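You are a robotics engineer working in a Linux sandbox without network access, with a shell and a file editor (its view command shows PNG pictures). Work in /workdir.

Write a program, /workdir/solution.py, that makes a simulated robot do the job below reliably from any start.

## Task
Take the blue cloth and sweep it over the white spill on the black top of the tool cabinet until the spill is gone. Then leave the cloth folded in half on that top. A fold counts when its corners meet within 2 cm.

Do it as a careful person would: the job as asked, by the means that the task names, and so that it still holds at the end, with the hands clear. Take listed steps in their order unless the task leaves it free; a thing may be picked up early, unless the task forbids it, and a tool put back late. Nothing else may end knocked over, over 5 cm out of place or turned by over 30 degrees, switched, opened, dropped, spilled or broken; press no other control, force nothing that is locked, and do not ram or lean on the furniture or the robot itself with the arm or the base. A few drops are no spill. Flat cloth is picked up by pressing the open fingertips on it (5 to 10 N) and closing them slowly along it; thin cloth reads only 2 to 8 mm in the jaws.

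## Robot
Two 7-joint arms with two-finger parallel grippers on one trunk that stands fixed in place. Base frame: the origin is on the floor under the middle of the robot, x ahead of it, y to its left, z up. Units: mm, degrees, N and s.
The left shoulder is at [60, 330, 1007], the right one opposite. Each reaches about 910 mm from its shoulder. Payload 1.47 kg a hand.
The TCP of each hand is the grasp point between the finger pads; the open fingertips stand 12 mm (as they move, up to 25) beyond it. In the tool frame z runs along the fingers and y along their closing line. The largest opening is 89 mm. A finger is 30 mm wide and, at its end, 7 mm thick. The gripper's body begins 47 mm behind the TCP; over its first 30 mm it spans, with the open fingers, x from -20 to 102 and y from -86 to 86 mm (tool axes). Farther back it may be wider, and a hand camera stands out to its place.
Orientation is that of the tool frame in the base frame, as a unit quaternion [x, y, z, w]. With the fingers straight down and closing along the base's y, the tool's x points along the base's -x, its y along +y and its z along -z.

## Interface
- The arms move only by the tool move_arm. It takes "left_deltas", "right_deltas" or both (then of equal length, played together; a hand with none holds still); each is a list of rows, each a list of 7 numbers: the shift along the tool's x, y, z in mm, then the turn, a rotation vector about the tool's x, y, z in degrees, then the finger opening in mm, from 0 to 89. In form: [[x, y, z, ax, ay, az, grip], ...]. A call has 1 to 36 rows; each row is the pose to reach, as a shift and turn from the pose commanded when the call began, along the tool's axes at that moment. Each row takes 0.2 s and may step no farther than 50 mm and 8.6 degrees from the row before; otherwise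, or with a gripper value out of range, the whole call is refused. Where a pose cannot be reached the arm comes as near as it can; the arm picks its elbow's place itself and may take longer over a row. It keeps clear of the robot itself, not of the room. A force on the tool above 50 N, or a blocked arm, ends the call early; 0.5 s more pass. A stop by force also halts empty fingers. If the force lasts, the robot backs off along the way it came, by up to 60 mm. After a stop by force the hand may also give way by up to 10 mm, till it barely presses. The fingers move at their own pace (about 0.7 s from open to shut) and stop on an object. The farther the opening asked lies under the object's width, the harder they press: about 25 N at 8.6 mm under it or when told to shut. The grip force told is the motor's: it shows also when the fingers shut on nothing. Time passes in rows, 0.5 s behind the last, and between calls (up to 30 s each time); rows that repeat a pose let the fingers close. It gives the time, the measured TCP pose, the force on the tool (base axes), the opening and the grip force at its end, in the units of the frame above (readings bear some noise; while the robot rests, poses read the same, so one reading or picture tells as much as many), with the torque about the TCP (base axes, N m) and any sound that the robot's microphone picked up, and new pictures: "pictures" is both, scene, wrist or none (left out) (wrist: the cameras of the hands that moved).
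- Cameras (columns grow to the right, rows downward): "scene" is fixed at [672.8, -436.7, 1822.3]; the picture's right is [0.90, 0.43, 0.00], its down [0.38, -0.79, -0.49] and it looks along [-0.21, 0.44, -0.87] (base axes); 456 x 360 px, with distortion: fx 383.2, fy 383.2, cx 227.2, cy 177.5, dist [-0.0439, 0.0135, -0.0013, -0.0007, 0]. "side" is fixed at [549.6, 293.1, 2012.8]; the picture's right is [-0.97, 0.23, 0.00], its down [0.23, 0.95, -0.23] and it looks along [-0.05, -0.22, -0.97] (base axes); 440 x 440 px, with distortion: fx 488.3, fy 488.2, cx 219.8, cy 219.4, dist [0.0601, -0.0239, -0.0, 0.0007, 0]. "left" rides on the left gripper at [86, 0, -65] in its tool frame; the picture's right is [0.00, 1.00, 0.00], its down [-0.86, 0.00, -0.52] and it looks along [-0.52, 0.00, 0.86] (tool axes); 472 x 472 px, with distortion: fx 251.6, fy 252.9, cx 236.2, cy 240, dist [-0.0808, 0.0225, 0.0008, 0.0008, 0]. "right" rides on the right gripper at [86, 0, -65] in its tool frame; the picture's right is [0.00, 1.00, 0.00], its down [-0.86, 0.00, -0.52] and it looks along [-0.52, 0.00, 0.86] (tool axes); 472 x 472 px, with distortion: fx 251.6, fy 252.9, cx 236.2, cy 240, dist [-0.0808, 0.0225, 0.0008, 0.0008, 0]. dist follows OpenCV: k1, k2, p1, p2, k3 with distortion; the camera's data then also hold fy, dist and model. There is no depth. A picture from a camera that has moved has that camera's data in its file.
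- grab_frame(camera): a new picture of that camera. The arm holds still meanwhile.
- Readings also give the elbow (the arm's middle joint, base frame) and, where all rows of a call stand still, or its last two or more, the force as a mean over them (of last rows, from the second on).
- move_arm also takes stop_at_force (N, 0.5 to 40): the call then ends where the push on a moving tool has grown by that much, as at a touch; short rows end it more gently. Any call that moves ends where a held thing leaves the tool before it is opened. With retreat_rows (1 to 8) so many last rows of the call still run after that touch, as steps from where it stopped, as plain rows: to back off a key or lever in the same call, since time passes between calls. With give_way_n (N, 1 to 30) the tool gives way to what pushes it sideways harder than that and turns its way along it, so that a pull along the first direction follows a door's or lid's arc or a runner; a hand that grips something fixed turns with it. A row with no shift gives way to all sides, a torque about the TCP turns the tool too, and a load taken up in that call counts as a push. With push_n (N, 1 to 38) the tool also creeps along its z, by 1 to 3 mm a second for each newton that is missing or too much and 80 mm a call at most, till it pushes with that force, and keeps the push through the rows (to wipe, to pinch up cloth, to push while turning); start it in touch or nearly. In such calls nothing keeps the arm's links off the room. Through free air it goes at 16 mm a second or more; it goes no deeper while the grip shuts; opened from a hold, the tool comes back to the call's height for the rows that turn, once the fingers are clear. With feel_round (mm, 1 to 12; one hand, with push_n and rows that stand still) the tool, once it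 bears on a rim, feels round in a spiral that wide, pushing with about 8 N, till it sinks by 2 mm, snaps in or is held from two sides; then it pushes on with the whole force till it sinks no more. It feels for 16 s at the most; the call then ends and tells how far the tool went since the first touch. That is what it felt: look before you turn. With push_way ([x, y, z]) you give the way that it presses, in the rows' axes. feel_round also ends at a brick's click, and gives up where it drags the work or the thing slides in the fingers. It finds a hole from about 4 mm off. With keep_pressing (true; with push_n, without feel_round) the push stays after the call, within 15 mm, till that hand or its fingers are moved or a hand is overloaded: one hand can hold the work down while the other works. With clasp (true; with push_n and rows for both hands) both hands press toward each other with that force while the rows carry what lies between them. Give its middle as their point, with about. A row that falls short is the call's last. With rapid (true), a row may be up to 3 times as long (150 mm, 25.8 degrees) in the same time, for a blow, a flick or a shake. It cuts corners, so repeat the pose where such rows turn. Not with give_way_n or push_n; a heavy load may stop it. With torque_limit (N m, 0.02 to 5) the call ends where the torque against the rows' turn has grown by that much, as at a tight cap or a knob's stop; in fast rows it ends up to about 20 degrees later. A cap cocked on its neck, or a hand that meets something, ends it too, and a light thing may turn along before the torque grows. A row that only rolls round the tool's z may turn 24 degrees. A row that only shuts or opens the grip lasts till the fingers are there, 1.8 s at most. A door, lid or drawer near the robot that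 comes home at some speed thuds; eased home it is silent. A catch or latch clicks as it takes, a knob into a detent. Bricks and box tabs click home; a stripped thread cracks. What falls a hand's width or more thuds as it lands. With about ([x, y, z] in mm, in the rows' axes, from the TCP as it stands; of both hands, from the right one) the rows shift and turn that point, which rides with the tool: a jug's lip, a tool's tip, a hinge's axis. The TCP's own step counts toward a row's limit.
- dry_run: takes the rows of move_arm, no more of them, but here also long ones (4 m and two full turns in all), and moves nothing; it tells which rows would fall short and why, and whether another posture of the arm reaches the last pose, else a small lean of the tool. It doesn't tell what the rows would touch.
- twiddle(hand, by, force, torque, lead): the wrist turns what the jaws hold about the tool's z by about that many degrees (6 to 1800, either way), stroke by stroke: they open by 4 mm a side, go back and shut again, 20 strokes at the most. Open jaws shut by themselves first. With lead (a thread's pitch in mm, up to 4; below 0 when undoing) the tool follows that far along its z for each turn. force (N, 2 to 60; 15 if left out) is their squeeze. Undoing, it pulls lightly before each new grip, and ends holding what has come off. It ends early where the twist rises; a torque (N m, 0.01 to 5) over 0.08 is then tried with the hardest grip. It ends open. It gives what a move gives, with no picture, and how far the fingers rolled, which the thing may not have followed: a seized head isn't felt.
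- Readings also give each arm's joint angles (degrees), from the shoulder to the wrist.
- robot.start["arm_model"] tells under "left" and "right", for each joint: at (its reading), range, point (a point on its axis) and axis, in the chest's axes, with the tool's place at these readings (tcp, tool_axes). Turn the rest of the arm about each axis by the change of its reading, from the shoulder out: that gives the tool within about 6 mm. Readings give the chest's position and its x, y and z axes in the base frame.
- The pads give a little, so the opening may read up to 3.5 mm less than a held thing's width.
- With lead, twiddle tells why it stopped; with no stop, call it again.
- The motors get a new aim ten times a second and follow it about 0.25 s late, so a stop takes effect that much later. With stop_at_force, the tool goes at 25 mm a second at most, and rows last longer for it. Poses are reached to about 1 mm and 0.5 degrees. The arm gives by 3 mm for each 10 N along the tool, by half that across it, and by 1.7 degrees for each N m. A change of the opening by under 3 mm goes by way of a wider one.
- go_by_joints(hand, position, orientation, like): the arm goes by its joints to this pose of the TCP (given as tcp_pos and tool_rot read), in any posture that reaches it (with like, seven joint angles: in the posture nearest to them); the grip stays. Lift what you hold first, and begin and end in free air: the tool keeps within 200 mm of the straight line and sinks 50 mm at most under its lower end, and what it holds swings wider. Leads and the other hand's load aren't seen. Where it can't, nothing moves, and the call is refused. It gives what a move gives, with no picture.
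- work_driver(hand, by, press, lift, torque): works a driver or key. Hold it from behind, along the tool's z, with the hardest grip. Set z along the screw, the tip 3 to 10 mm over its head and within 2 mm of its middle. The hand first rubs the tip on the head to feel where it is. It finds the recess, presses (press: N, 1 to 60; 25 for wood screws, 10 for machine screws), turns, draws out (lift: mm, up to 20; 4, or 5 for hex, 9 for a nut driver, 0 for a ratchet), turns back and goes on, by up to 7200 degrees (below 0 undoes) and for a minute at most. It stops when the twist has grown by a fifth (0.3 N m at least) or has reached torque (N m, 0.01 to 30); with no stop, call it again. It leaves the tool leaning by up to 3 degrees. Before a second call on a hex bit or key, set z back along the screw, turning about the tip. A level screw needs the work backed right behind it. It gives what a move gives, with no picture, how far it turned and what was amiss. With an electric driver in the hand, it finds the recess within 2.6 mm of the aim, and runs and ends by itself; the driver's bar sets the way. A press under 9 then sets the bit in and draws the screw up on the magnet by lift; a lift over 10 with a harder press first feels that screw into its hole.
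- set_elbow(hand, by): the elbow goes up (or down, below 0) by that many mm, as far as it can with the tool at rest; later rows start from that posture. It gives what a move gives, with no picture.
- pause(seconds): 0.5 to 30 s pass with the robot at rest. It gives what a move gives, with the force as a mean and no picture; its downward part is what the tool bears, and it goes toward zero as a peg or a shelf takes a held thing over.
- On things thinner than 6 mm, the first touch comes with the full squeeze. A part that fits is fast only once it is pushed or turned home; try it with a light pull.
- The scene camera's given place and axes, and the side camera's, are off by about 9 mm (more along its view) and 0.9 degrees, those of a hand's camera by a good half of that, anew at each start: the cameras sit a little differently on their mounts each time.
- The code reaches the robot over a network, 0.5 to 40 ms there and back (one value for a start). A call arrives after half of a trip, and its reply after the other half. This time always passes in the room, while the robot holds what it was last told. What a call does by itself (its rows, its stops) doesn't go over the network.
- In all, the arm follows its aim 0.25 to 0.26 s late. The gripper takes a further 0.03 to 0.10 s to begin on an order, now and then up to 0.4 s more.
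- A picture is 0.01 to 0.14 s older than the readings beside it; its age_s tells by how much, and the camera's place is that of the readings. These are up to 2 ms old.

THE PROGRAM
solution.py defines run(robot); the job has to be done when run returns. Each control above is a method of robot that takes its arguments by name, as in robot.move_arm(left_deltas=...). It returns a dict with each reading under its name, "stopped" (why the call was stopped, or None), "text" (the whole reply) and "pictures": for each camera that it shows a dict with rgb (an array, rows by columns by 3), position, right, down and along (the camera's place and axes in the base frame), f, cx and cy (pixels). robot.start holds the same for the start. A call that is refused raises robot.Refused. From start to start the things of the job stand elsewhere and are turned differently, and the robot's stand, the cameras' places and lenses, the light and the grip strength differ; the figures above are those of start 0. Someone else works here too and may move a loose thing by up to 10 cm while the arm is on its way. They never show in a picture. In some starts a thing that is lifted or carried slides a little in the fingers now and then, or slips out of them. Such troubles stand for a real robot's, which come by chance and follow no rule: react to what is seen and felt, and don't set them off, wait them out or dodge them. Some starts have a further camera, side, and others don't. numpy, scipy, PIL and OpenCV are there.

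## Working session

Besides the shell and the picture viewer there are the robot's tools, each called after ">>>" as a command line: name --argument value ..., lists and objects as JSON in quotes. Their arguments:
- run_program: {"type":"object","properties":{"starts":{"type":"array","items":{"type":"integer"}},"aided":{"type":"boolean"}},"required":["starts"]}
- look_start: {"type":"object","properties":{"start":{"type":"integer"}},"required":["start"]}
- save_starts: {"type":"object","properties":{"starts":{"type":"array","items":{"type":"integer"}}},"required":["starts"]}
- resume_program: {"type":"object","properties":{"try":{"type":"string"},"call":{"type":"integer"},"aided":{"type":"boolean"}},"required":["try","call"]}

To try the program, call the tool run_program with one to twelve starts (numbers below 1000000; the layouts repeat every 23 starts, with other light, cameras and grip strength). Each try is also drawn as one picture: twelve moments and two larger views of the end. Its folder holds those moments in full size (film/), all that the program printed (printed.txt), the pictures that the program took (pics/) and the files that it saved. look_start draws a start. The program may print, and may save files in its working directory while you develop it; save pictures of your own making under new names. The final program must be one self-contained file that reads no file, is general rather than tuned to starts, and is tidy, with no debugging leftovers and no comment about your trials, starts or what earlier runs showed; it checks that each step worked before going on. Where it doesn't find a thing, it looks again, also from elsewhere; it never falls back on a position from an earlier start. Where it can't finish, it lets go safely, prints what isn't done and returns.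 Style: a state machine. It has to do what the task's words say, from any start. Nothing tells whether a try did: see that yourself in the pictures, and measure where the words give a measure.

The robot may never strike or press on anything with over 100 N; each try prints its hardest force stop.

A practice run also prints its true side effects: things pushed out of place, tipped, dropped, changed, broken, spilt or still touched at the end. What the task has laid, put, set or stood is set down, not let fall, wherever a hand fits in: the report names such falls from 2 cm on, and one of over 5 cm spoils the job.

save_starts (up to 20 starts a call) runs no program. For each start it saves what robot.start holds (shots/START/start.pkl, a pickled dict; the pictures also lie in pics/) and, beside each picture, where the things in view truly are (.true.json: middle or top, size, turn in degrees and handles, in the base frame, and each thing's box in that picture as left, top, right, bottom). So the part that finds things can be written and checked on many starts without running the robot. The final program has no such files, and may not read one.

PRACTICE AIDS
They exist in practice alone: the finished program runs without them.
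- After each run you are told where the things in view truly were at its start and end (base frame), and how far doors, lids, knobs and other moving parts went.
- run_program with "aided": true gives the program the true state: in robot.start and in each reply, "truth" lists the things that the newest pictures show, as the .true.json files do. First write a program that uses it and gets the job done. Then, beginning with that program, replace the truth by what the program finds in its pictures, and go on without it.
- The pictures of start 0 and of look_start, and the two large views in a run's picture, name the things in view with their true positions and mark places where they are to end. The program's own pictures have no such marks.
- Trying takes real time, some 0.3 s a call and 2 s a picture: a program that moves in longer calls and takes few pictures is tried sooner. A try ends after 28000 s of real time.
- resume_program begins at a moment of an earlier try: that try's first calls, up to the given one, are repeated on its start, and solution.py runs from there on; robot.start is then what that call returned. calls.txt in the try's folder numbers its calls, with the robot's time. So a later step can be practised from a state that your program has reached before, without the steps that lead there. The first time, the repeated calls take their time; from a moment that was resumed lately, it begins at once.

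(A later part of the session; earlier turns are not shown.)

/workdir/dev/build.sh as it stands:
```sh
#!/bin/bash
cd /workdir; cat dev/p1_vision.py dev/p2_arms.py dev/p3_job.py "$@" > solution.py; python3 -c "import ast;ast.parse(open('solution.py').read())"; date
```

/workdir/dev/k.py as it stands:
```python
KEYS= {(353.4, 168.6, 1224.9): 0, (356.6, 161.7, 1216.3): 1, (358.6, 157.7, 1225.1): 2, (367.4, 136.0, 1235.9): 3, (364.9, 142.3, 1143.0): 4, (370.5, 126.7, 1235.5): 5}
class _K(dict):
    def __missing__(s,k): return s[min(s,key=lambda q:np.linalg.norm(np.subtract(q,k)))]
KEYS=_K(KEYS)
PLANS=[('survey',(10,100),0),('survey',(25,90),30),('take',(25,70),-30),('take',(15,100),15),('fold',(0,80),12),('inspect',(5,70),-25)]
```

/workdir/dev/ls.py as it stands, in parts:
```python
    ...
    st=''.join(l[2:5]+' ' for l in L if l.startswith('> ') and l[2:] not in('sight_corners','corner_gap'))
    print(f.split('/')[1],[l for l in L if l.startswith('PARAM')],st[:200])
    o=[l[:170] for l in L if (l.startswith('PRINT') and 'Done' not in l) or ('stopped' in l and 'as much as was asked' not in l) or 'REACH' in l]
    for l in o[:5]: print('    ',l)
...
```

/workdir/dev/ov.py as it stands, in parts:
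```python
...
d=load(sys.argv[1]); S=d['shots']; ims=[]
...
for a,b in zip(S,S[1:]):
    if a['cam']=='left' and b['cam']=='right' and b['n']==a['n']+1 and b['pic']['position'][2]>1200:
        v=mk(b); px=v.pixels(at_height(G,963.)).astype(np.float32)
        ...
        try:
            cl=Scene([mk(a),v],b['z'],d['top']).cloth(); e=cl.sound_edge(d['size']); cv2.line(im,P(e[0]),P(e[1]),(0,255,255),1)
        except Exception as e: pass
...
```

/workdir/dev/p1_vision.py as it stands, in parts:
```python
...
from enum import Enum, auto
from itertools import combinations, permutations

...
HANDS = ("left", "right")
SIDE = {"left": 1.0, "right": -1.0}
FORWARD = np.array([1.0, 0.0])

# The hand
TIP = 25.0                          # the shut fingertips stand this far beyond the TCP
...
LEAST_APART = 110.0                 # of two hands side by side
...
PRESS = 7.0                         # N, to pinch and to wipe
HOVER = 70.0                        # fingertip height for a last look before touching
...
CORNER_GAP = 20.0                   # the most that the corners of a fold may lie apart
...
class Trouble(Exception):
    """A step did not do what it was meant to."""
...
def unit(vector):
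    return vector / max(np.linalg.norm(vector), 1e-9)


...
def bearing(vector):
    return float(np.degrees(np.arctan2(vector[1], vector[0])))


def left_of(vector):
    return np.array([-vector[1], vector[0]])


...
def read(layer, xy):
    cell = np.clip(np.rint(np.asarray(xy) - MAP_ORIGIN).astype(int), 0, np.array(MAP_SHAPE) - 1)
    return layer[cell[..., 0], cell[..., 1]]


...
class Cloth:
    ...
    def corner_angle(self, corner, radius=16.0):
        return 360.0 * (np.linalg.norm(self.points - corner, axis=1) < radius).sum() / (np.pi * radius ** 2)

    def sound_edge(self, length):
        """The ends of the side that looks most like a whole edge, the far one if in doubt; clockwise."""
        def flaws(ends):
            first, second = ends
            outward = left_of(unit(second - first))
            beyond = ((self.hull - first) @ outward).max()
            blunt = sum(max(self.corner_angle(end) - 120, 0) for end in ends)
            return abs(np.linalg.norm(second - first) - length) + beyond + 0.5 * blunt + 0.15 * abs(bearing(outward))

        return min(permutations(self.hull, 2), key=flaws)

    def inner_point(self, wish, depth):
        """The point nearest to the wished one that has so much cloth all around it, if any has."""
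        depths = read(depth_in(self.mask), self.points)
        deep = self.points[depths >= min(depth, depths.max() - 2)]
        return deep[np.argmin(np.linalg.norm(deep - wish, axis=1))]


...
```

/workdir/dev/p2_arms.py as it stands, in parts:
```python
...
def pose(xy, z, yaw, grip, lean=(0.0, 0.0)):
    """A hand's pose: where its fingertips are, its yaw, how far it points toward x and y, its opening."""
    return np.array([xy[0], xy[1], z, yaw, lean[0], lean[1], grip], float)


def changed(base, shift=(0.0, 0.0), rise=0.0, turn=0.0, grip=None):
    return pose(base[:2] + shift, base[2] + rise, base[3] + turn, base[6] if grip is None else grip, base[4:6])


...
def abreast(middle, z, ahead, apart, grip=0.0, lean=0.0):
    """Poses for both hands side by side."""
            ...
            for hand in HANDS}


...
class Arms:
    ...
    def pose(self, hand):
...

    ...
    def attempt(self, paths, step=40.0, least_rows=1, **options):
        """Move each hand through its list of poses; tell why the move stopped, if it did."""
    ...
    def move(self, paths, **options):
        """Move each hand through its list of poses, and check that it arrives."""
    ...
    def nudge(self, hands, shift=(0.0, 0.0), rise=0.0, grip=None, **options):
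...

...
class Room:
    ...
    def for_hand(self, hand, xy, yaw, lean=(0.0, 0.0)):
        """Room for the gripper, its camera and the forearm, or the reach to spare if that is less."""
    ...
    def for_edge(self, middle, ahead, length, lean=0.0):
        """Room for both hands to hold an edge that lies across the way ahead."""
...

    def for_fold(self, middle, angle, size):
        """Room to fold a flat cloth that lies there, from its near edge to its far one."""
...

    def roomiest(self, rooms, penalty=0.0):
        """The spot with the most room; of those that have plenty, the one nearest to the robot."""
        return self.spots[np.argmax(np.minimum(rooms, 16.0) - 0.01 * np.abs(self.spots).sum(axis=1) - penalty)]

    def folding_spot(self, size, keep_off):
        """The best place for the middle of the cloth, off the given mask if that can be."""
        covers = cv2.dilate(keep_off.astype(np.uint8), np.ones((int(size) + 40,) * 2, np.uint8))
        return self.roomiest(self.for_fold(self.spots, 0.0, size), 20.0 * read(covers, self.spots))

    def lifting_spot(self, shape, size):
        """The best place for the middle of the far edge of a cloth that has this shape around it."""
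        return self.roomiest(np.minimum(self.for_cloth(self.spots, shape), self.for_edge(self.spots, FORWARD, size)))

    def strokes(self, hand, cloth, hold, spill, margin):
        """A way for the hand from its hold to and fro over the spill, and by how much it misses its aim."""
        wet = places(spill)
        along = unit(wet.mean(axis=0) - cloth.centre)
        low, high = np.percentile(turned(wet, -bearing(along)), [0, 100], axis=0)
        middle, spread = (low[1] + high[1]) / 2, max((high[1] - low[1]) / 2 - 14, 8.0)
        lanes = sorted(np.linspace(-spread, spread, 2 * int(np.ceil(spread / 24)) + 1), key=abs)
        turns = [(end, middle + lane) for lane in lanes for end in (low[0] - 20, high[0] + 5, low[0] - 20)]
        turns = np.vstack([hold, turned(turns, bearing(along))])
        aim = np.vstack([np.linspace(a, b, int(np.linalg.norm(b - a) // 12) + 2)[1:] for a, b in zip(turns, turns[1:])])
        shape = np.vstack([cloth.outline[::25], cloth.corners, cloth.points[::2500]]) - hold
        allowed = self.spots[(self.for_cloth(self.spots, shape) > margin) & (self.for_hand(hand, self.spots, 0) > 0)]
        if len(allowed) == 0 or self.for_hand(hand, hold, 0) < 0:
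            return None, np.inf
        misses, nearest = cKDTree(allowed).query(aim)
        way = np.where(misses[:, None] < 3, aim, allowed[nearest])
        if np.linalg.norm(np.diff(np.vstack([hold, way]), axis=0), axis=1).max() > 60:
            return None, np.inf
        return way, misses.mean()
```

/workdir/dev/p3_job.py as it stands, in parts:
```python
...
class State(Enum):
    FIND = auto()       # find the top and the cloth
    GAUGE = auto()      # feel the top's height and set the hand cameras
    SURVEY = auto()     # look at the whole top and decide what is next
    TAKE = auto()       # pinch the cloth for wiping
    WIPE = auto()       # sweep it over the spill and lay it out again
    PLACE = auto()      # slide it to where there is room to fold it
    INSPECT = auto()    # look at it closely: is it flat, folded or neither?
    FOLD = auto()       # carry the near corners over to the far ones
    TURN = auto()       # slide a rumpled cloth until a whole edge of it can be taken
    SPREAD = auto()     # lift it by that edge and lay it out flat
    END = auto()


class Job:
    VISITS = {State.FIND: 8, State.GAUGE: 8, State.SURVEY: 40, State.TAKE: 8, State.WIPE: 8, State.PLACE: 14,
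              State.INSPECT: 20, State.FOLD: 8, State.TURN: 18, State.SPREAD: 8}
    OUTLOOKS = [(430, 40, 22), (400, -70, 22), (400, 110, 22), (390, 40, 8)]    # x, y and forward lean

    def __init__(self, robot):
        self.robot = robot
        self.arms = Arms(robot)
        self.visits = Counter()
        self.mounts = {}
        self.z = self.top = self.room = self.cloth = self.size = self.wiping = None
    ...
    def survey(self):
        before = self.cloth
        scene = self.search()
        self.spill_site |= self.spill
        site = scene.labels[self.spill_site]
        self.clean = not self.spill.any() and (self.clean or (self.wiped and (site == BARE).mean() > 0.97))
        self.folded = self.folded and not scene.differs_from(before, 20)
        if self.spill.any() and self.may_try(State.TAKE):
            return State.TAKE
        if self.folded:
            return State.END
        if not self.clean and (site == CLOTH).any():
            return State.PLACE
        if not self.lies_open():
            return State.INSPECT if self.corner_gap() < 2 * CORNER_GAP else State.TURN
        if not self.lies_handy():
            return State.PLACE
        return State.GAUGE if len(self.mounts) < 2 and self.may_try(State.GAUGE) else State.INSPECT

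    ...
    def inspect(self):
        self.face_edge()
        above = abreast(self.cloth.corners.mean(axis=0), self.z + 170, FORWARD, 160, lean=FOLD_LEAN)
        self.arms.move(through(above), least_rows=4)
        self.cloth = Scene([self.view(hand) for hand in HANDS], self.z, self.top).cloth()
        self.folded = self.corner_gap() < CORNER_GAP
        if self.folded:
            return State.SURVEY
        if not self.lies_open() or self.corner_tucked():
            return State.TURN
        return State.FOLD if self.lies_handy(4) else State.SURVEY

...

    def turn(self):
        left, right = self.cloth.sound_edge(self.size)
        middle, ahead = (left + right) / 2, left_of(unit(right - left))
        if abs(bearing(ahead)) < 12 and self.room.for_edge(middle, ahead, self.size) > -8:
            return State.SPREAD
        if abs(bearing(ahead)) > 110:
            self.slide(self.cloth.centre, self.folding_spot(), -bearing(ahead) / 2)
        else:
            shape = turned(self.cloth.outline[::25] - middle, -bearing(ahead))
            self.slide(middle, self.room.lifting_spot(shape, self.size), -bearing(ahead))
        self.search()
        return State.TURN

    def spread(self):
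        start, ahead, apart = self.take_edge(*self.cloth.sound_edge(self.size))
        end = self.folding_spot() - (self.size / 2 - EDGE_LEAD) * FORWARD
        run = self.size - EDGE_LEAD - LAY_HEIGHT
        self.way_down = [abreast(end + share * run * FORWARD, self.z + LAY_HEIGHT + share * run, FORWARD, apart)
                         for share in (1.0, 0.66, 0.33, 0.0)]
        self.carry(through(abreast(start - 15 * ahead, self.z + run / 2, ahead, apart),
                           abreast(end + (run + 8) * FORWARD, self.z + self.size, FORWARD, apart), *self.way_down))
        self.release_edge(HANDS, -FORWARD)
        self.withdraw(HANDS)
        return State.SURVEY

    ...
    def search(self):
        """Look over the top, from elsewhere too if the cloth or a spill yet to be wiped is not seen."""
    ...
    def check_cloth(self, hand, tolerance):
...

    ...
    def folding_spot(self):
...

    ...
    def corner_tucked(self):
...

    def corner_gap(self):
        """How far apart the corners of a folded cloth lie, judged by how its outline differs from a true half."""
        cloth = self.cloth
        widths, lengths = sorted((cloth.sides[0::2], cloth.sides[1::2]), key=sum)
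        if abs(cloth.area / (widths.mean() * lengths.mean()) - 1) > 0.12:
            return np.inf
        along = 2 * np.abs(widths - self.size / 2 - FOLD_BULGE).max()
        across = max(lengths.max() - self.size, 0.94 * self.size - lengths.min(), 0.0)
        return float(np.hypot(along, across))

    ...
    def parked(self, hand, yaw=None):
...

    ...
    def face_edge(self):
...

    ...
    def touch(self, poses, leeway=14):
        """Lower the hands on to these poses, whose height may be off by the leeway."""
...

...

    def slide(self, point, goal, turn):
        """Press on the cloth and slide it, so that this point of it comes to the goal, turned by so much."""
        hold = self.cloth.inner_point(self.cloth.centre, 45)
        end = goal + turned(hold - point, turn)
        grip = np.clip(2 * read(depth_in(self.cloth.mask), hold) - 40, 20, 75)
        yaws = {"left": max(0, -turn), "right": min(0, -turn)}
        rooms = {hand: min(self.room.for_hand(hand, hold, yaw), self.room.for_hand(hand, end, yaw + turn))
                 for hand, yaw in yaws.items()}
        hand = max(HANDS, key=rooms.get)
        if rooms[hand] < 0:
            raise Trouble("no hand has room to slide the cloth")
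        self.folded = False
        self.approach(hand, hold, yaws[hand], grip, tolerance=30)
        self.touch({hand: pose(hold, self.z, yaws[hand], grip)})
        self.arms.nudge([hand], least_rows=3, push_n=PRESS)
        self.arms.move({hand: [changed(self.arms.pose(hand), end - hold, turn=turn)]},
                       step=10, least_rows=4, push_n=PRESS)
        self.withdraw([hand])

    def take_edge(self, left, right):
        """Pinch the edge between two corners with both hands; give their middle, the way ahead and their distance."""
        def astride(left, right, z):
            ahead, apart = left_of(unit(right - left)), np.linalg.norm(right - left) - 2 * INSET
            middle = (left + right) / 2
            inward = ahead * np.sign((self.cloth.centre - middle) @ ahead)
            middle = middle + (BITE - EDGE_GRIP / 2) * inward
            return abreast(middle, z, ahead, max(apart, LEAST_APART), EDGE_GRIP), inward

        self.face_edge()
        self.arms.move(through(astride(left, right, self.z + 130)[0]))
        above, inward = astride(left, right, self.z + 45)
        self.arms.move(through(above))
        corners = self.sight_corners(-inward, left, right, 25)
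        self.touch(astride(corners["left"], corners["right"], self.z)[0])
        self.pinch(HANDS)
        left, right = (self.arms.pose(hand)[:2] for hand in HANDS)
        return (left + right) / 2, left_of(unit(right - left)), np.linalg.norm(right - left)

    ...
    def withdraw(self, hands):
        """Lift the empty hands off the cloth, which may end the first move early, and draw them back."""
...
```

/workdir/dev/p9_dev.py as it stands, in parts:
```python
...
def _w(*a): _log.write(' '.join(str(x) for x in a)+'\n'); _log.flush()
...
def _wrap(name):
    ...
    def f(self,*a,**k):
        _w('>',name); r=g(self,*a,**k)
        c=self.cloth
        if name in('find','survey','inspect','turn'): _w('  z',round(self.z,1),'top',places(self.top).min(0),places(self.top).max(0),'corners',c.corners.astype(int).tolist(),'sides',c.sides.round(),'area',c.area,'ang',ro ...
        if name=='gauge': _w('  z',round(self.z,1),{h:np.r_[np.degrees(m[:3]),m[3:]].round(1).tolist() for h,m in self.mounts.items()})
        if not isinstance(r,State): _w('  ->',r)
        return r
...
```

View /tmp/a.png

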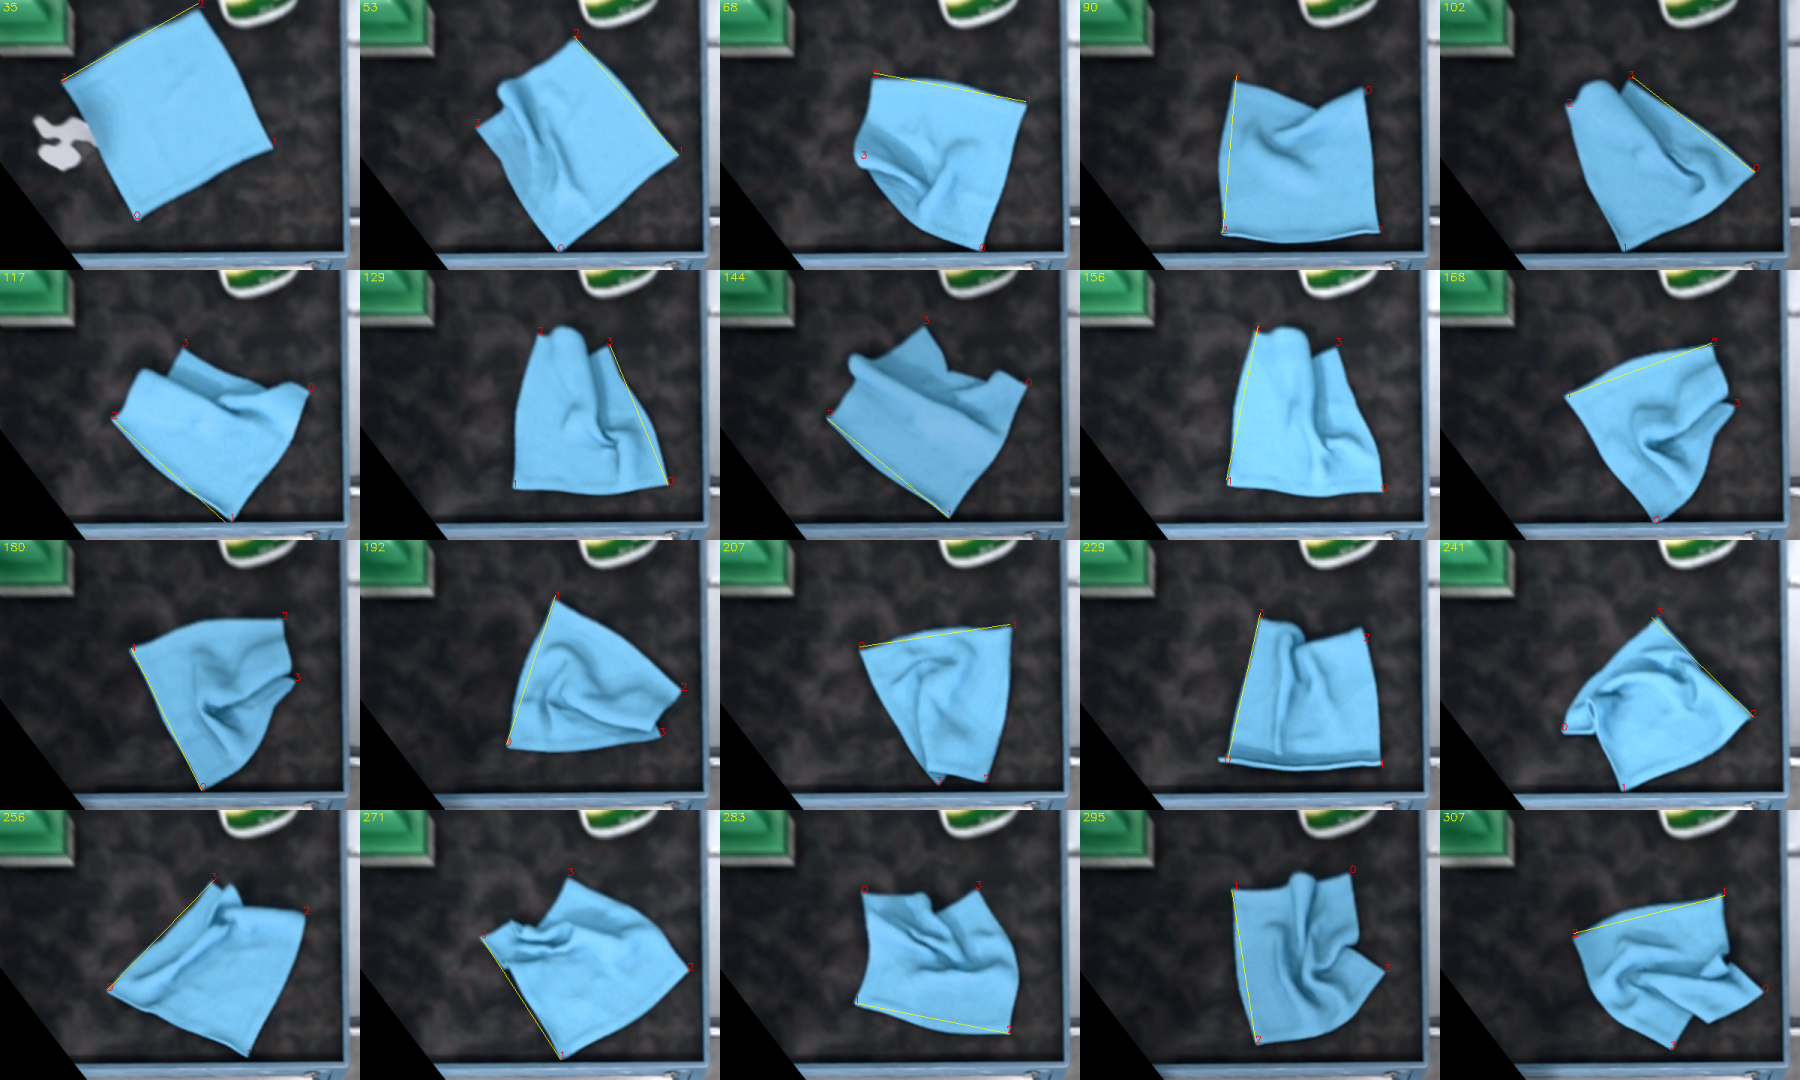

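```bash
cd /workdir && mkdir -p dev/v1 && cp dev/p1_vision.py dev/p2_arms.py dev/p3_job.py dev/v1/ && python3 - <<'E'
def sub(p,pairs):
    s=open(p).read()
    for a,b in pairs:
        if isinstance(a,tuple):
            i=s.index(a[0]); j=s.index(a[1],i); s=s[:i]+b+s[j:]
        else:
            assert s.count(a)==1,(a,s.count(a)); s=s.replace(a,b)
    open(p,'w').write(s)
sub('dev/p1_vision.py',[
("from itertools import combinations, permutations","from itertools import combinations"),
(("    def sound_edge(self","    def inner_point("),'''    def ends(self, side):
        """The left and the right corner of the near or the far side."""
        return self.corners[[0, 1] if side == NEAR else [3, 2]]

    def flaws(self, side, length):
        """How unlike a whole edge of that length the near or the far side looks."""
        left, right = self.ends(side)
        beyond = ((self.hull - left) @ (side * left_of(unit(right - left)))).max()
        blunt = sum(max(self.corner_angle(end) - 120, 0) for end in (left, right))
        return abs(np.linalg.norm(right - left) - length) + beyond + 0.5 * blunt

'''),
("FORWARD = np.array([1.0, 0.0])\n","FORWARD = np.array([1.0, 0.0])\nNEAR, FAR = -1, 1\n"),
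])
sub('dev/p2_arms.py',[
(("    def roomiest(self","    def strokes("),'''    def folding_spot(self, size, keep_off):
        """The best place for the middle of the cloth: roomy, near the robot and off the given mask if that can be."""
        covers = cv2.dilate(keep_off.astype(np.uint8), np.ones((int(size) + 40,) * 2, np.uint8))
        rooms = np.minimum(self.for_fold(self.spots, 0.0, size), 16.0)
        return self.spots[np.argmax(rooms - 0.01 * np.abs(self.spots).sum(axis=1) - 20.0 * read(covers, self.spots))]

    def pull(self, cloth, side, size, spot):
        """Poses that press a side's corners, as near to them as there is room, and poses that stretch it out."""
        for back in np.arange(0.0, size / 2, 10.0):
            left, right = (cloth.inner_point(end + back * unit(opposite - end), 13)
                           for end, opposite in zip(cloth.ends(side), cloth.ends(-side)))
            ahead, apart = left_of(unit(right - left)), np.linalg.norm(right - left)
            holds = abreast((left + right) / 2, self.z, ahead, apart)
            room = min(min(self.for_hand(hand, hold[:2], hold[3]) + 12, read(self.to_obstacle, hold[:2]) - 20)
                       for hand, hold in holds.items())
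            if apart >= LEAST_APART and room > 0:
                return holds, abreast(spot + side * (size / 2 - max(back, 10)) * FORWARD, self.z, FORWARD, size - 20)
        return None

'''),
])
sub('dev/p3_job.py',[
("""    TURN = auto()       # slide a rumpled cloth until a whole edge of it can be taken
    SPREAD = auto()     # lift it by that edge and lay it out flat
""","""    SMOOTH = auto()     # draw two corners of a rumpled cloth apart
    SPREAD = auto()     # lift it by a whole edge and lay it out flat
"""),
("State.INSPECT: 20, State.FOLD: 8, State.TURN: 18, State.SPREAD: 8}","State.INSPECT: 40, State.FOLD: 8, State.SMOOTH: 20, State.SPREAD: 10}"),
("< 2 * CORNER_GAP else State.TURN","< 2 * CORNER_GAP else self.remedy()"),
("""self.corner_tucked():
            return State.TURN""","""self.corner_tucked():
            return self.remedy()"""),
(("    def turn(self):","        end = self.folding_spot() - "),'''    def smooth(self):
        spot = self.folding_spot()

        def stretch(pull):
            holds, goals = pull
            return sum((goals[hand] - holds[hand])[:2] @ unit(goals[hand][:2] - spot) for hand in HANDS)

        pulls = [self.room.pull(self.cloth, side, self.size, spot) for side in (NEAR, FAR)]
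        if not any(pulls):
            return State.PLACE
        holds, goals = max(filter(None, pulls), key=stretch)
        self.face_edge()
        self.arms.move({hand: [changed(hold, rise=130), changed(hold, rise=HOVER)] for hand, hold in holds.items()})
        self.check_cloth("left", 25)
        self.drag(holds, goals)
        return State.INSPECT

    def spread(self):
        left, right = self.cloth.ends(min((FAR, NEAR), key=lambda side: self.cloth.flaws(side, self.size) - 8 * side))
        middle, ahead = (left + right) / 2, left_of(unit(right - left))
        if abs(bearing(ahead)) > 25 or self.room.for_edge(middle, ahead, self.size) < -8:
            return State.SMOOTH
        start, ahead, apart = self.take_edge(left, right)
'''),
("abreast(start - 15 * ahead, self.z + run / 2, ahead, apart),","abreast(start + 15 * unit(self.cloth.centre - start), self.z + run / 2, ahead, apart),"),
('''    def corner_gap(self):
''','''    def remedy(self):
        """Pleats are drawn out; a cloth that has turned over on itself, or stays rumpled, is lifted."""
        cloth = self.cloth
        pleated = cloth.area > 0.7 * self.size ** 2 and max(map(cloth.corner_angle, cloth.corners)) < 145
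        patience = self.visits[State.SMOOTH] < 3 * (self.visits[State.SPREAD] + 1)
        return State.SMOOTH if pleated and patience else State.SPREAD

    def corner_gap(self):
'''),
('''    def slide(self, point, goal, turn):''','''    def drag(self, holds, goals):
        """Press the fingertips on the cloth at some poses and draw it to others."""
        hands = list(holds)
        self.touch(holds)
        self.arms.nudge(hands, least_rows=3, push_n=PRESS)
        self.arms.move({hand: [self.arms.pose(hand) + goals[hand] - holds[hand]] for hand in hands},
                       step=10, least_rows=4, push_n=PRESS)
        self.withdraw(hands)

    def slide(self, point, goal, turn):'''),
(("        self.touch({hand: pose(hold, self.z, yaws[hand], grip)})","    def take_edge("),'''        self.drag({hand: pose(hold, self.z, yaws[hand], grip)}, {hand: pose(end, self.z, yaws[hand] + turn, grip)})

'''),
])
sub('dev/p9_dev.py',[("'inspect','turn')","'inspect')")])
sub('dev/ov.py',[("e=cl.sound_edge(d['size']); cv2.line(im,P(e[0]),P(e[1]),(0,255,255),1)","[cv2.circle(im,P(c),5,(0,255,255),1) for c in cl.corners]"),("b['pic']['position'][2]>1200","b['pic']['position'][2]>1195")])
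E
cat > dev/e6.py <<'E'
# injections: ('move',state,[(shift,turn),...]) or ('slip',n,frac,hands)
_run0=run
def run(robot):
    plan=PLANS[KEYS[tuple(robot.start['left_tcp_pos'])]]; _w('PARAM',plan)
    if plan[0]=='move':
        name=plan[1]; g=getattr(Job,name); done=[]
        def f(self):
            if not done:
                done.append(1); old=self.cloth
                for k,(shift,turn) in enumerate(plan[2]):
                    if k: self.search()
                    c=self.cloth.centre; self.slide(c,c+shift,turn)
                _w('PRINT shifted'); self.cloth=old
                self.arms.attempt({h:[self.parked(h)] for h in HANDS})
            return g(self)
        setattr(Job,name,f)
    else:
        carry0=Job.carry; count=[0]
        def carry(self,paths,**o):
            count[0]+=1
            for n,frac,hands in plan[1:]:
                if n==count[0]:
                    rows=self.arms.rows(paths,16,1); m=max(1,int(frac*len(next(iter(rows.values())))))
                    self.arms.move({h:r[:m] for h,r in rows.items()},step=20,**{a:b for a,b in o.items() if a=='push_n'})
                    hs=[h for h in paths if h[0] in hands]
                    self.arms.attempt({h:[changed(self.arms.pose(h),grip=30)] for h in hs},least_rows=3)
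                    if 'push_n' in o: self.arms.attempt({h:[changed(self.arms.pose(h),rise=20)] for h in hs},least_rows=3)
                    self.arms.attempt({h:[changed(self.arms.pose(h),grip=0)] for h in hs},least_rows=3)
                    raise Trouble('injected slip')
            carry0(self,paths,**o)
        Job.carry=carry
    _run0(robot)
E
sed -i "s/('stopped' in l and 'as much as was asked' not in l)/('stopped' in l and 'as much as was asked' not in l and 'held thing left' not in l)/; s/st\[:200\]/st[:300]/" dev/ls.py
python3 dev/keys.py 26 27 30 31 21 16 22 23 > dev/k.py; echo "PLANS=[('move','survey',[((25,90),30)]),('move','take',[((25,70),-30)]),('move','inspect',[((5,70),-25)]),('move','inspect',[((20,40),60),((0,-20),70)]),('slip',(2,.9,'l')),('slip',(2,.9,'r')),('slip',(2,.8,'lr')),('slip',(3,.6,'r'))]" >> dev/k.py; bash dev/build.sh dev/p9_dev.py dev/k.py dev/e6.py; grep -n "TURN\|sound_edge\|lifting_spot\|roomiest" solution.py
```

```text
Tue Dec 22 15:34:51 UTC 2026
```

>>> run_program --starts '[26,27,30,31,21,16,22,23]' --aided true

```text
start 26: the program ran to its end; ended at 208 s after 116 calls; force stops 0; side effects: none; picture: runs/016_start26/film.png
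truly, at the start (base frame, mm): blue wiping cloth middle [592.0, -17.0, 963.0], its own corners [[487.0, 92.0, 963.0], [482.0, -116.0, 963.0], [691.0, -122.0, 963.0], [696.0, 85.0, 964.0]], 100% lying open; tool cabinet top top [650.0, 170.0, 960.0], turned -90.0 degrees; red ink pad middle [534.0, 400.0, 967.0], turned -90.0 degrees; top tool cabinet drawer middle [551.0, 170.0, 872.0], slid to 0.0 (shut 0.0, open 375.0); spray bottle trigger middle [757.0, -16.0, 1185.0], turned to -0.0 degrees (shut 0.0, open 20.0); ink pad lid middle [607.0, 400.0, 974.0], turned to 170.0 degrees (shut 0.0, open 170.0); spray bottle middle [770.0, -50.0, 1095.0], turned -70.0 degrees
truly, at the end (base frame, mm): blue wiping cloth middle [616.0, -9.0, 966.0], its own corners [[663.0, 97.0, 974.0], [669.0, -109.0, 975.0], [665.0, -109.0, 963.0], [664.0, 97.0, 964.0]], 53% lying open; tool cabinet top top [650.0, 170.0, 960.0], turned -90.0 degrees; spray bottle trigger middle [757.0, -16.0, 1185.0], turned to -0.0 degrees (shut 0.0, open 20.0); red ink pad middle [534.0, 400.0, 967.0], turned -90.0 degrees; spray bottle middle [770.0, -50.0, 1095.0], turned -70.0 degrees; ink pad lid middle [607.0, 400.0, 974.0], turned to 170.0 degrees (shut 0.0, open 170.0)
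truly, parts that move: top tool cabinet drawer slides from 0 (shut) to 375 (open) mm: 0 at the start, 0 to 0 on the way, 0 at the end; spray bottle trigger turns from 0 (shut) to 20 (open) degrees: -0 at the start, -0 to -0 on the way, -0 at the end; ink pad lid turns from 0 (shut) to 170 (open) degrees: 170 at the start, 170 to 170 on the way, 170 at the end; second tool cabinet drawer slides from 0 (shut) to 375 (open) mm: 0 at the start, 0 to 0 on the way, 0 at the end; third tool cabinet drawer slides from 0 (shut) to 375 (open) mm: 0 at the start, 0 to 0 on the way, 0 at the end; fourth tool cabinet drawer slides from 0 (shut) to 375 (open) mm: 0 at the start, 0 to 0 on the way, 0 at the end

start 27: the program ran to its end; ended at 183 s after 100 calls; force stops 0; side effects: none; picture: runs/016_start27/film.png
truly, at the start (base frame, mm): blue wiping cloth middle [542.0, -67.0, 963.0], its own corners [[437.0, 42.0, 963.0], [432.0, -165.0, 963.0], [641.0, -172.0, 963.0], [646.0, 35.0, 964.0]], 100% lying open; tool cabinet top top [600.0, 120.0, 960.0], turned -90.0 degrees; red ink pad middle [484.0, 350.0, 967.0], turned -90.0 degrees; spray bottle trigger middle [707.0, -66.0, 1185.0], turned to -0.0 degrees (shut 0.0, open 20.0); ink pad lid middle [557.0, 350.0, 974.0], turned to 170.0 degrees (shut 0.0, open 170.0); top tool cabinet drawer middle [501.0, 120.0, 872.0], slid to 0.0 (shut 0.0, open 375.0); spray bottle middle [720.0, -100.0, 1095.0], turned -70.0 degrees; felt cleaning block middle [680.0, 258.0, 986.0], turned -90.0 degrees
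truly, at the end (base frame, mm): blue wiping cloth middle [555.0, -8.0, 966.0], its own corners [[608.0, 92.0, 969.0], [601.0, -110.0, 974.0], [599.0, -112.0, 963.0], [610.0, 95.0, 963.0]], 53% lying open; tool cabinet top top [600.0, 120.0, 960.0], turned -90.0 degrees; spray bottle trigger middle [707.0, -66.0, 1185.0], turned to -0.0 degrees (shut 0.0, open 20.0); red ink pad middle [484.0, 350.0, 967.0], turned -90.0 degrees; spray bottle middle [720.0, -100.0, 1095.0], turned -70.0 degrees; ink pad lid middle [557.0, 350.0, 974.0], turned to 170.0 degrees (shut 0.0, open 170.0); felt cleaning block middle [680.0, 258.0, 986.0], turned -90.0 degrees
truly, parts that move: spray bottle trigger turns from 0 (shut) to 20 (open) degrees: -0 at the start, -0 to -0 on the way, -0 at the end; ink pad lid turns from 0 (shut) to 170 (open) degrees: 170 at the start, 170 to 170 on the way, 170 at the end; top tool cabinet drawer slides from 0 (shut) to 375 (open) mm: 0 at the start, 0 to 0 on the way, 0 at the end; second tool cabinet drawer slides from 0 (shut) to 375 (open) mm: 0 at the start, 0 to 0 on the way, 0 at the end; third tool cabinet drawer slides from 0 (shut) to 375 (open) mm: 0 at the start, 0 to 0 on the way, 0 at the end; fourth tool cabinet drawer slides from 0 (shut) to 375 (open) mm: 0 at the start, 0 to 0 on the way, 0 at the end

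start 30: the program ran to its end; ended at 163 s after 91 calls; force stops 0; side effects: none; picture: runs/016_start30/film.png
truly, at the start (base frame, mm): blue wiping cloth middle [592.0, -67.0, 963.0], its own corners [[487.0, 42.0, 963.0], [482.0, -166.0, 963.0], [691.0, -172.0, 963.0], [696.0, 35.0, 964.0]], 100% lying open; tool cabinet top top [650.0, 120.0, 960.0], turned -90.0 degrees; red ink pad middle [534.0, 350.0, 967.0], turned -90.0 degrees; top tool cabinet drawer middle [551.0, 120.0, 872.0], slid to 0.0 (shut 0.0, open 375.0); spray bottle trigger middle [757.0, -66.0, 1185.0], turned to -0.0 degrees (shut 0.0, open 20.0); ink pad lid middle [607.0, 350.0, 974.0], turned to 170.0 degrees (shut 0.0, open 170.0); spray bottle middle [770.0, -100.0, 1095.0], turned -70.0 degrees
truly, at the end (base frame, mm): blue wiping cloth middle [598.0, 5.0, 966.0], its own corners [[659.0, 102.0, 974.0], [636.0, -101.0, 973.0], [634.0, -102.0, 963.0], [658.0, 104.0, 964.0]], 53% lying open; tool cabinet top top [650.0, 120.0, 960.0], turned -90.0 degrees; spray bottle trigger middle [757.0, -66.0, 1185.0], turned to -0.0 degrees (shut 0.0, open 20.0); red ink pad middle [534.0, 350.0, 967.0], turned -90.0 degrees; ink pad lid middle [607.0, 350.0, 974.0], turned to 170.0 degrees (shut 0.0, open 170.0); spray bottle middle [770.0, -100.0, 1095.0], turned -70.0 degrees
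truly, parts that move: top tool cabinet drawer slides from 0 (shut) to 375 (open) mm: 0 at the start, 0 to 0 on the way, 0 at the end; spray bottle trigger turns from 0 (shut) to 20 (open) degrees: -0 at the start, -0 to -0 on the way, -0 at the end; ink pad lid turns from 0 (shut) to 170 (open) degrees: 170 at the start, 170 to 170 on the way, 170 at the end; second tool cabinet drawer slides from 0 (shut) to 375 (open) mm: 0 at the start, 0 to 0 on the way, 0 at the end; third tool cabinet drawer slides from 0 (shut) to 375 (open) mm: 0 at the start, 0 to 0 on the way, 0 at the end; fourth tool cabinet drawer slides from 0 (shut) to 375 (open) mm: 0 at the start, 0 to 0 on the way, 0 at the end

start 31: the program ran to its end; ended at 727 s after 330 calls; force stops 0; side effects: none; picture: runs/016_start31/film.png
truly, at the start (base frame, mm): blue wiping cloth middle [592.0, -67.0, 963.0], its own corners [[487.0, 42.0, 963.0], [482.0, -166.0, 963.0], [691.0, -172.0, 963.0], [696.0, 35.0, 964.0]], 100% lying open; tool cabinet top top [650.0, 120.0, 960.0], turned -90.0 degrees; red ink pad middle [534.0, 350.0, 967.0], turned -90.0 degrees; top tool cabinet drawer middle [551.0, 120.0, 872.0], slid to 0.0 (shut 0.0, open 375.0); ink pad lid middle [607.0, 350.0, 974.0], turned to 170.0 degrees (shut 0.0, open 170.0); felt cleaning block middle [730.0, 227.0, 986.0], turned -90.0 degrees; spray bottle trigger middle [757.0, -66.0, 1185.0], turned to -0.0 degrees (shut 0.0, open 20.0); second tool cabinet drawer middle [551.0, 120.0, 779.0], slid to 0.0 (shut 0.0, open 375.0)
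truly, at the end (base frame, mm): blue wiping cloth middle [594.0, 11.0, 968.0], its own corners [[642.0, -93.0, 979.0], [651.0, -89.0, 963.0], [636.0, 118.0, 963.0], [588.0, 100.0, 987.0]], 50% lying open; tool cabinet top top [650.0, 120.0, 960.0], turned -90.0 degrees; red ink pad middle [534.0, 350.0, 967.0], turned -90.0 degrees; ink pad lid middle [607.0, 350.0, 974.0], turned to 170.0 degrees (shut 0.0, open 170.0)
truly, parts that move: top tool cabinet drawer slides from 0 (shut) to 375 (open) mm: 0 at the start, 0 to 0 on the way, 0 at the end; ink pad lid turns from 0 (shut) to 170 (open) degrees: 170 at the start, 170 to 170 on the way, 170 at the end; spray bottle trigger turns from 0 (shut) to 20 (open) degrees: -0 at the start, -0 to -0 on the way, -0 at the end; second tool cabinet drawer slides from 0 (shut) to 375 (open) mm: 0 at the start, 0 to 0 on the way, 0 at the end; third tool cabinet drawer slides from 0 (shut) to 375 (open) mm: 0 at the start, 0 to 0 on the way, 0 at the end

start 21: the program ran to its end; ended at 285 s after 153 calls; force stops 0; side effects: none; picture: runs/016_start21/film.png
truly, at the start (base frame, mm): blue wiping cloth middle [592.0, -67.0, 963.0], its own corners [[487.0, 42.0, 963.0], [482.0, -166.0, 963.0], [691.0, -172.0, 963.0], [696.0, 35.0, 964.0]], 100% lying open; tool cabinet top top [650.0, 120.0, 960.0], turned -90.0 degrees; red ink pad middle [534.0, 350.0, 967.0], turned -90.0 degrees; spray bottle trigger middle [757.0, -66.0, 1185.0], turned to -0.0 degrees (shut 0.0, open 20.0); top tool cabinet drawer middle [551.0, 120.0, 872.0], slid to 0.0 (shut 0.0, open 375.0); ink pad lid middle [607.0, 350.0, 974.0], turned to 170.0 degrees (shut 0.0, open 170.0); spray bottle middle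 [770.0, -100.0, 1095.0], turned -70.0 degrees
truly, at the end (base frame, mm): blue wiping cloth middle [608.0, 4.0, 966.0], its own corners [[650.0, 111.0, 974.0], [663.0, -94.0, 975.0], [662.0, -94.0, 963.0], [652.0, 112.0, 964.0]], 52% lying open; tool cabinet top top [650.0, 120.0, 960.0], turned -90.0 degrees; spray bottle trigger middle [757.0, -66.0, 1185.0], turned to -0.0 degrees (shut 0.0, open 20.0); red ink pad middle [534.0, 350.0, 967.0], turned -90.0 degrees; ink pad lid middle [607.0, 350.0, 974.0], turned to 170.0 degrees (shut 0.0, open 170.0); spray bottle middle [770.0, -100.0, 1095.0], turned -70.0 degrees
truly, parts that move: spray bottle trigger turns from 0 (shut) to 20 (open) degrees: -0 at the start, -0 to -0 on the way, -0 at the end; top tool cabinet drawer slides from 0 (shut) to 375 (open) mm: 0 at the start, 0 to 0 on the way, 0 at the end; ink pad lid turns from 0 (shut) to 170 (open) degrees: 170 at the start, 170 to 170 on the way, 170 at the end; second tool cabinet drawer slides from 0 (shut) to 375 (open) mm: 0 at the start, 0 to 0 on the way, 0 at the end; third tool cabinet drawer slides from 0 (shut) to 375 (open) mm: 0 at the start, 0 to 0 on the way, 0 at the end; fourth tool cabinet drawer slides from 0 (shut) to 375 (open) mm: 0 at the start, 0 to 0 on the way, 0 at the end

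start 16: the program ran to its end; ended at 482 s after 295 calls; force stops 0; side effects: none; picture: runs/016_start16/film.png
truly, at the start (base frame, mm): blue wiping cloth middle [592.0, -67.0, 963.0], its own corners [[487.0, 42.0, 963.0], [482.0, -166.0, 963.0], [691.0, -172.0, 963.0], [696.0, 35.0, 964.0]], 100% lying open; tool cabinet top top [650.0, 120.0, 960.0], turned -90.0 degrees; top tool cabinet drawer middle [551.0, 120.0, 872.0], slid to 0.0 (shut 0.0, open 375.0); red ink pad middle [534.0, 350.0, 967.0], turned -90.0 degrees; ink pad lid middle [607.0, 350.0, 974.0], turned to 170.0 degrees (shut 0.0, open 170.0); spray bottle trigger middle [757.0, -66.0, 1185.0], turned to -0.0 degrees (shut 0.0, open 20.0); second tool cabinet drawer middle [551.0, 120.0, 779.0], slid to 0.0 (shut 0.0, open 375.0); felt cleaning block middle [730.0, 250.0, 986.0], turned -90.0 degrees; spray bottle middle [770.0, -100.0, 1095.0], turned -70.0 degrees
truly, at the end (base frame, mm): blue wiping cloth middle [584.0, 1.0, 965.0], its own corners [[464.0, 96.0, 971.0], [627.0, -9.0, 972.0], [673.0, -105.0, 963.0], [669.0, 102.0, 964.0]], 78% lying open; tool cabinet top top [650.0, 120.0, 960.0], turned -90.0 degrees; red ink pad middle [534.0, 350.0, 967.0], turned -90.0 degrees; ink pad lid middle [607.0, 350.0, 974.0], turned to 170.0 degrees (shut 0.0, open 170.0)
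truly, parts that move: top tool cabinet drawer slides from 0 (shut) to 375 (open) mm: 0 at the start, 0 to 0 on the way, 0 at the end; ink pad lid turns from 0 (shut) to 170 (open) degrees: 170 at the start, 170 to 170 on the way, 170 at the end; spray bottle trigger turns from 0 (shut) to 20 (open) degrees: -0 at the start, -0 to -0 on the way, -0 at the end; second tool cabinet drawer slides from 0 (shut) to 375 (open) mm: 0 at the start, 0 to 0 on the way, 0 at the end; third tool cabinet drawer slides from 0 (shut) to 375 (open) mm: 0 at the start, 0 to 0 on the way, 0 at the end; fourth tool cabinet drawer slides from 0 (shut) to 375 (open) mm: 0 at the start, 0 to 0 on the way, 0 at the end

start 22: the program ran to its end; ended at 230 s after 118 calls; force stops 0; side effects: none; picture: runs/016_start22/film.png
truly, at the start (base frame, mm): blue wiping cloth middle [542.0, -67.0, 963.0], its own corners [[437.0, 42.0, 963.0], [432.0, -165.0, 963.0], [641.0, -172.0, 963.0], [646.0, 35.0, 964.0]], 100% lying open; tool cabinet top top [600.0, 120.0, 960.0], turned -90.0 degrees; red ink pad middle [484.0, 350.0, 967.0], turned -90.0 degrees; ink pad lid middle [557.0, 350.0, 974.0], turned to 170.0 degrees (shut 0.0, open 170.0); top tool cabinet drawer middle [501.0, 120.0, 872.0], slid to 0.0 (shut 0.0, open 375.0); spray bottle trigger middle [707.0, -66.0, 1185.0], turned to -0.0 degrees (shut 0.0, open 20.0); spray bottle middle [720.0, -100.0, 1095.0], turned -70.0 degrees; felt cleaning block middle [723.0, 140.0, 986.0], turned -90.0 degrees
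truly, at the end (base frame, mm): blue wiping cloth middle [552.0, 3.0, 967.0], its own corners [[593.0, 111.0, 964.0], [605.0, -96.0, 963.0], [609.0, -94.0, 967.0], [597.0, 111.0, 970.0]], 53% lying open; tool cabinet top top [600.0, 120.0, 960.0], turned -90.0 degrees; spray bottle trigger middle [707.0, -66.0, 1185.0], turned to -0.0 degrees (shut 0.0, open 20.0); red ink pad middle [484.0, 350.0, 967.0], turned -90.0 degrees; spray bottle middle [720.0, -100.0, 1095.0], turned -70.0 degrees; ink pad lid middle [557.0, 350.0, 974.0], turned to 170.0 degrees (shut 0.0, open 170.0)
truly, parts that move: ink pad lid turns from 0 (shut) to 170 (open) degrees: 170 at the start, 170 to 170 on the way, 170 at the end; top tool cabinet drawer slides from 0 (shut) to 375 (open) mm: 0 at the start, 0 to 0 on the way, 0 at the end; spray bottle trigger turns from 0 (shut) to 20 (open) degrees: -0 at the start, -0 to -0 on the way, -0 at the end; second tool cabinet drawer slides from 0 (shut) to 375 (open) mm: 0 at the start, 0 to 0 on the way, 0 at the end; third tool cabinet drawer slides from 0 (shut) to 375 (open) mm: 0 at the start, 0 to 0 on the way, 0 at the end

start 23: the program ran to its end; ended at 249 s after 124 calls; force stops 0; side effects: none; picture: runs/016_start23/film.png
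truly, at the start (base frame, mm): blue wiping cloth middle [542.0, -67.0, 963.0], its own corners [[437.0, 42.0, 963.0], [432.0, -165.0, 963.0], [641.0, -172.0, 963.0], [646.0, 35.0, 964.0]], 100% lying open; tool cabinet top top [600.0, 120.0, 960.0], turned -90.0 degrees; spray bottle trigger middle [707.0, -66.0, 1185.0], turned to -0.0 degrees (shut 0.0, open 20.0); red ink pad middle [484.0, 350.0, 967.0], turned -90.0 degrees; top tool cabinet drawer middle [501.0, 120.0, 872.0], slid to 0.0 (shut 0.0, open 375.0); ink pad lid middle [557.0, 350.0, 974.0], turned to 170.0 degrees (shut 0.0, open 170.0); spray bottle middle [720.0, -100.0, 1095.0], turned -70.0 degrees; felt cleaning block middle [725.0, 140.0, 986.0], turned -90.0 degrees
truly, at the end (base frame, mm): blue wiping cloth middle [558.0, -6.0, 967.0], its own corners [[611.0, 97.0, 966.0], [600.0, -109.0, 963.0], [606.0, -110.0, 967.0], [611.0, 96.0, 972.0]], 54% lying open; tool cabinet top top [600.0, 120.0, 960.0], turned -90.0 degrees; spray bottle trigger middle [707.0, -66.0, 1185.0], turned to -0.0 degrees (shut 0.0, open 20.0); red ink pad middle [484.0, 350.0, 967.0], turned -90.0 degrees; spray bottle middle [720.0, -100.0, 1095.0], turned -70.0 degrees; ink pad lid middle [557.0, 350.0, 974.0], turned to 170.0 degrees (shut 0.0, open 170.0)
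truly, parts that move: spray bottle trigger turns from 0 (shut) to 20 (open) degrees: -0 at the start, -0 to -0 on the way, -0 at the end; top tool cabinet drawer slides from 0 (shut) to 375 (open) mm: 0 at the start, 0 to 0 on the way, 0 at the end; ink pad lid turns from 0 (shut) to 170 (open) degrees: 170 at the start, 170 to 170 on the way, 170 at the end
```

```bash
cd /workdir && cp dev/final_v1.py solution.py; python3 dev/ls.py 016
```

```text
016_start16 ["PARAM ('slip', (2, 0.9, 'r'))"] fin gau sur tak wip sur ins fol let sur smo ins smo ins smo ins spr smo ins smo ins smo ins spr smo ins spr smo ins smo ins smo ins smo ins spr smo ins smo ins smo ins smo ins spr smo ins smo ins smo ins spr smo ins smo ins let 
     PRINT FOLD: injected slip
     PRINT Not done: the cloth is not seen to lie folded in half.
    gaps [[-205, -6, 7], [-46, 96, 9]] [205.2, 106.8] ['482.4'] sides [243.  96. 200. 211.] area 34144 ang 10.3 [95, 132, 136, 97] spill est ['207.'] PRINT Not do
016_start21 ["PARAM ('slip', (2, 0.9, 'l'))"] fin gau sur tak wip sur ins fol let sur smo ins smo ins smo ins sur pla sur ins fol ins sur 
     PRINT FOLD: injected slip
    gaps [[-2, -1, 10], [1, 0, 12]] [10.2, 12.0] ['284.7'] sides [212. 110. 198. 104.] area 22560 ang 4.2 [102, 102, 113, 94] spill est ['10.6'] PRINT Done: 
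016_start22 ["PARAM ('slip', (2, 0.8, 'lr'))"] fin gau sur tak wip sur ins fol let sur spr sur ins fol ins sur 
     PRINT FOLD: injected slip
    gaps [[-4, 0, -6], [-4, -2, -4]] [7.2, 6.0] ['230.4'] sides [212. 106. 204. 108.] area 23846 ang 3.2 [108, 105, 115, 111] spill est ['6.30'] PRINT Done: 
016_start23 ["PARAM ('slip', (3, 0.6, 'r'))"] fin gau sur tak wip sur ins fol let sur spr sur ins fol ins sur 
     PRINT FOLD: injected slip
    gaps [[0, 1, -6], [-6, 1, -4]] [6.1, 7.3] ['249.2'] sides [205. 108. 201. 107.] area 23530 ang -2.9 [102, 112, 113, 128] spill est ['2.58'] PRINT Done: 
016_start26 ["PARAM ('move', 'survey', [((25, 90), 30)])"] fin gau sur tak wip sur pla sur pla sur smo ins fol ins sur 
     PRINT shifted
    gaps [[-1, 0, 10], [4, 0, 12]] [10.0, 12.6] ['207.7'] sides [214. 110. 202. 108.] area 23159 ang 1.3 [98, 120, 113, 101] spill est ['5.04'] PRINT Done: 
016_start27 ["PARAM ('move', 'take', [((25, 70), -30)])"] fin gau sur tak let sur tak wip sur smo ins fol ins sur 
     PRINT shifted
     PRINT TAKE: the cloth no longer lies where it was seen
    gaps [[-2, -3, 6], [2, 2, 11]] [7.0, 11.4] ['182.4'] sides [211. 109. 206. 103.] area 22935 ang -1.7 [98, 110, 118, 99] spill est ['9.97'] PRINT Done: 
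016_start30 ["PARAM ('move', 'inspect', [((5, 70), -25)])"] fin gau sur tak wip sur ins smo ins fol ins sur 
     PRINT shifted
    gaps [[1, -2, 10], [2, 1, 10]] [10.2, 10.2] ['162.6'] sides [211. 107. 201. 110.] area 23056 ang -5.7 [106, 111, 118, 94] spill est ['5.45'] PRINT Done: 
016_start31 ["PARAM ('move', 'inspect', [((20, 40), 60), ((0, -20), 70)])"] fin gau sur tak wip sur ins smo ins fol ins spr let sur ins spr let sur ins spr let sur ins spr let sur ins spr let sur ins spr let sur ins spr let sur ins spr let sur ins spr let sur ins spr let sur ins let 
     PRINT shifted
     PRINT SPREAD: the fingers shut on nothing
     PRINT SPREAD: the fingers shut on nothing
     PRINT SPREAD: the fingers shut on nothing
     PRINT SPREAD: the fingers shut on nothing
     ... 12 PRINT Not done: the cloth is not seen to lie folded in half.
    gaps [[-9, -4, 16], [48, 18, -24]] [18.8, 56.6] ['726.8'] sides [207. 105. 205.  93.] area 21198 ang 1.7 [91, 102, 95, 98] spill est ['30.1'] PRINT Not do
```

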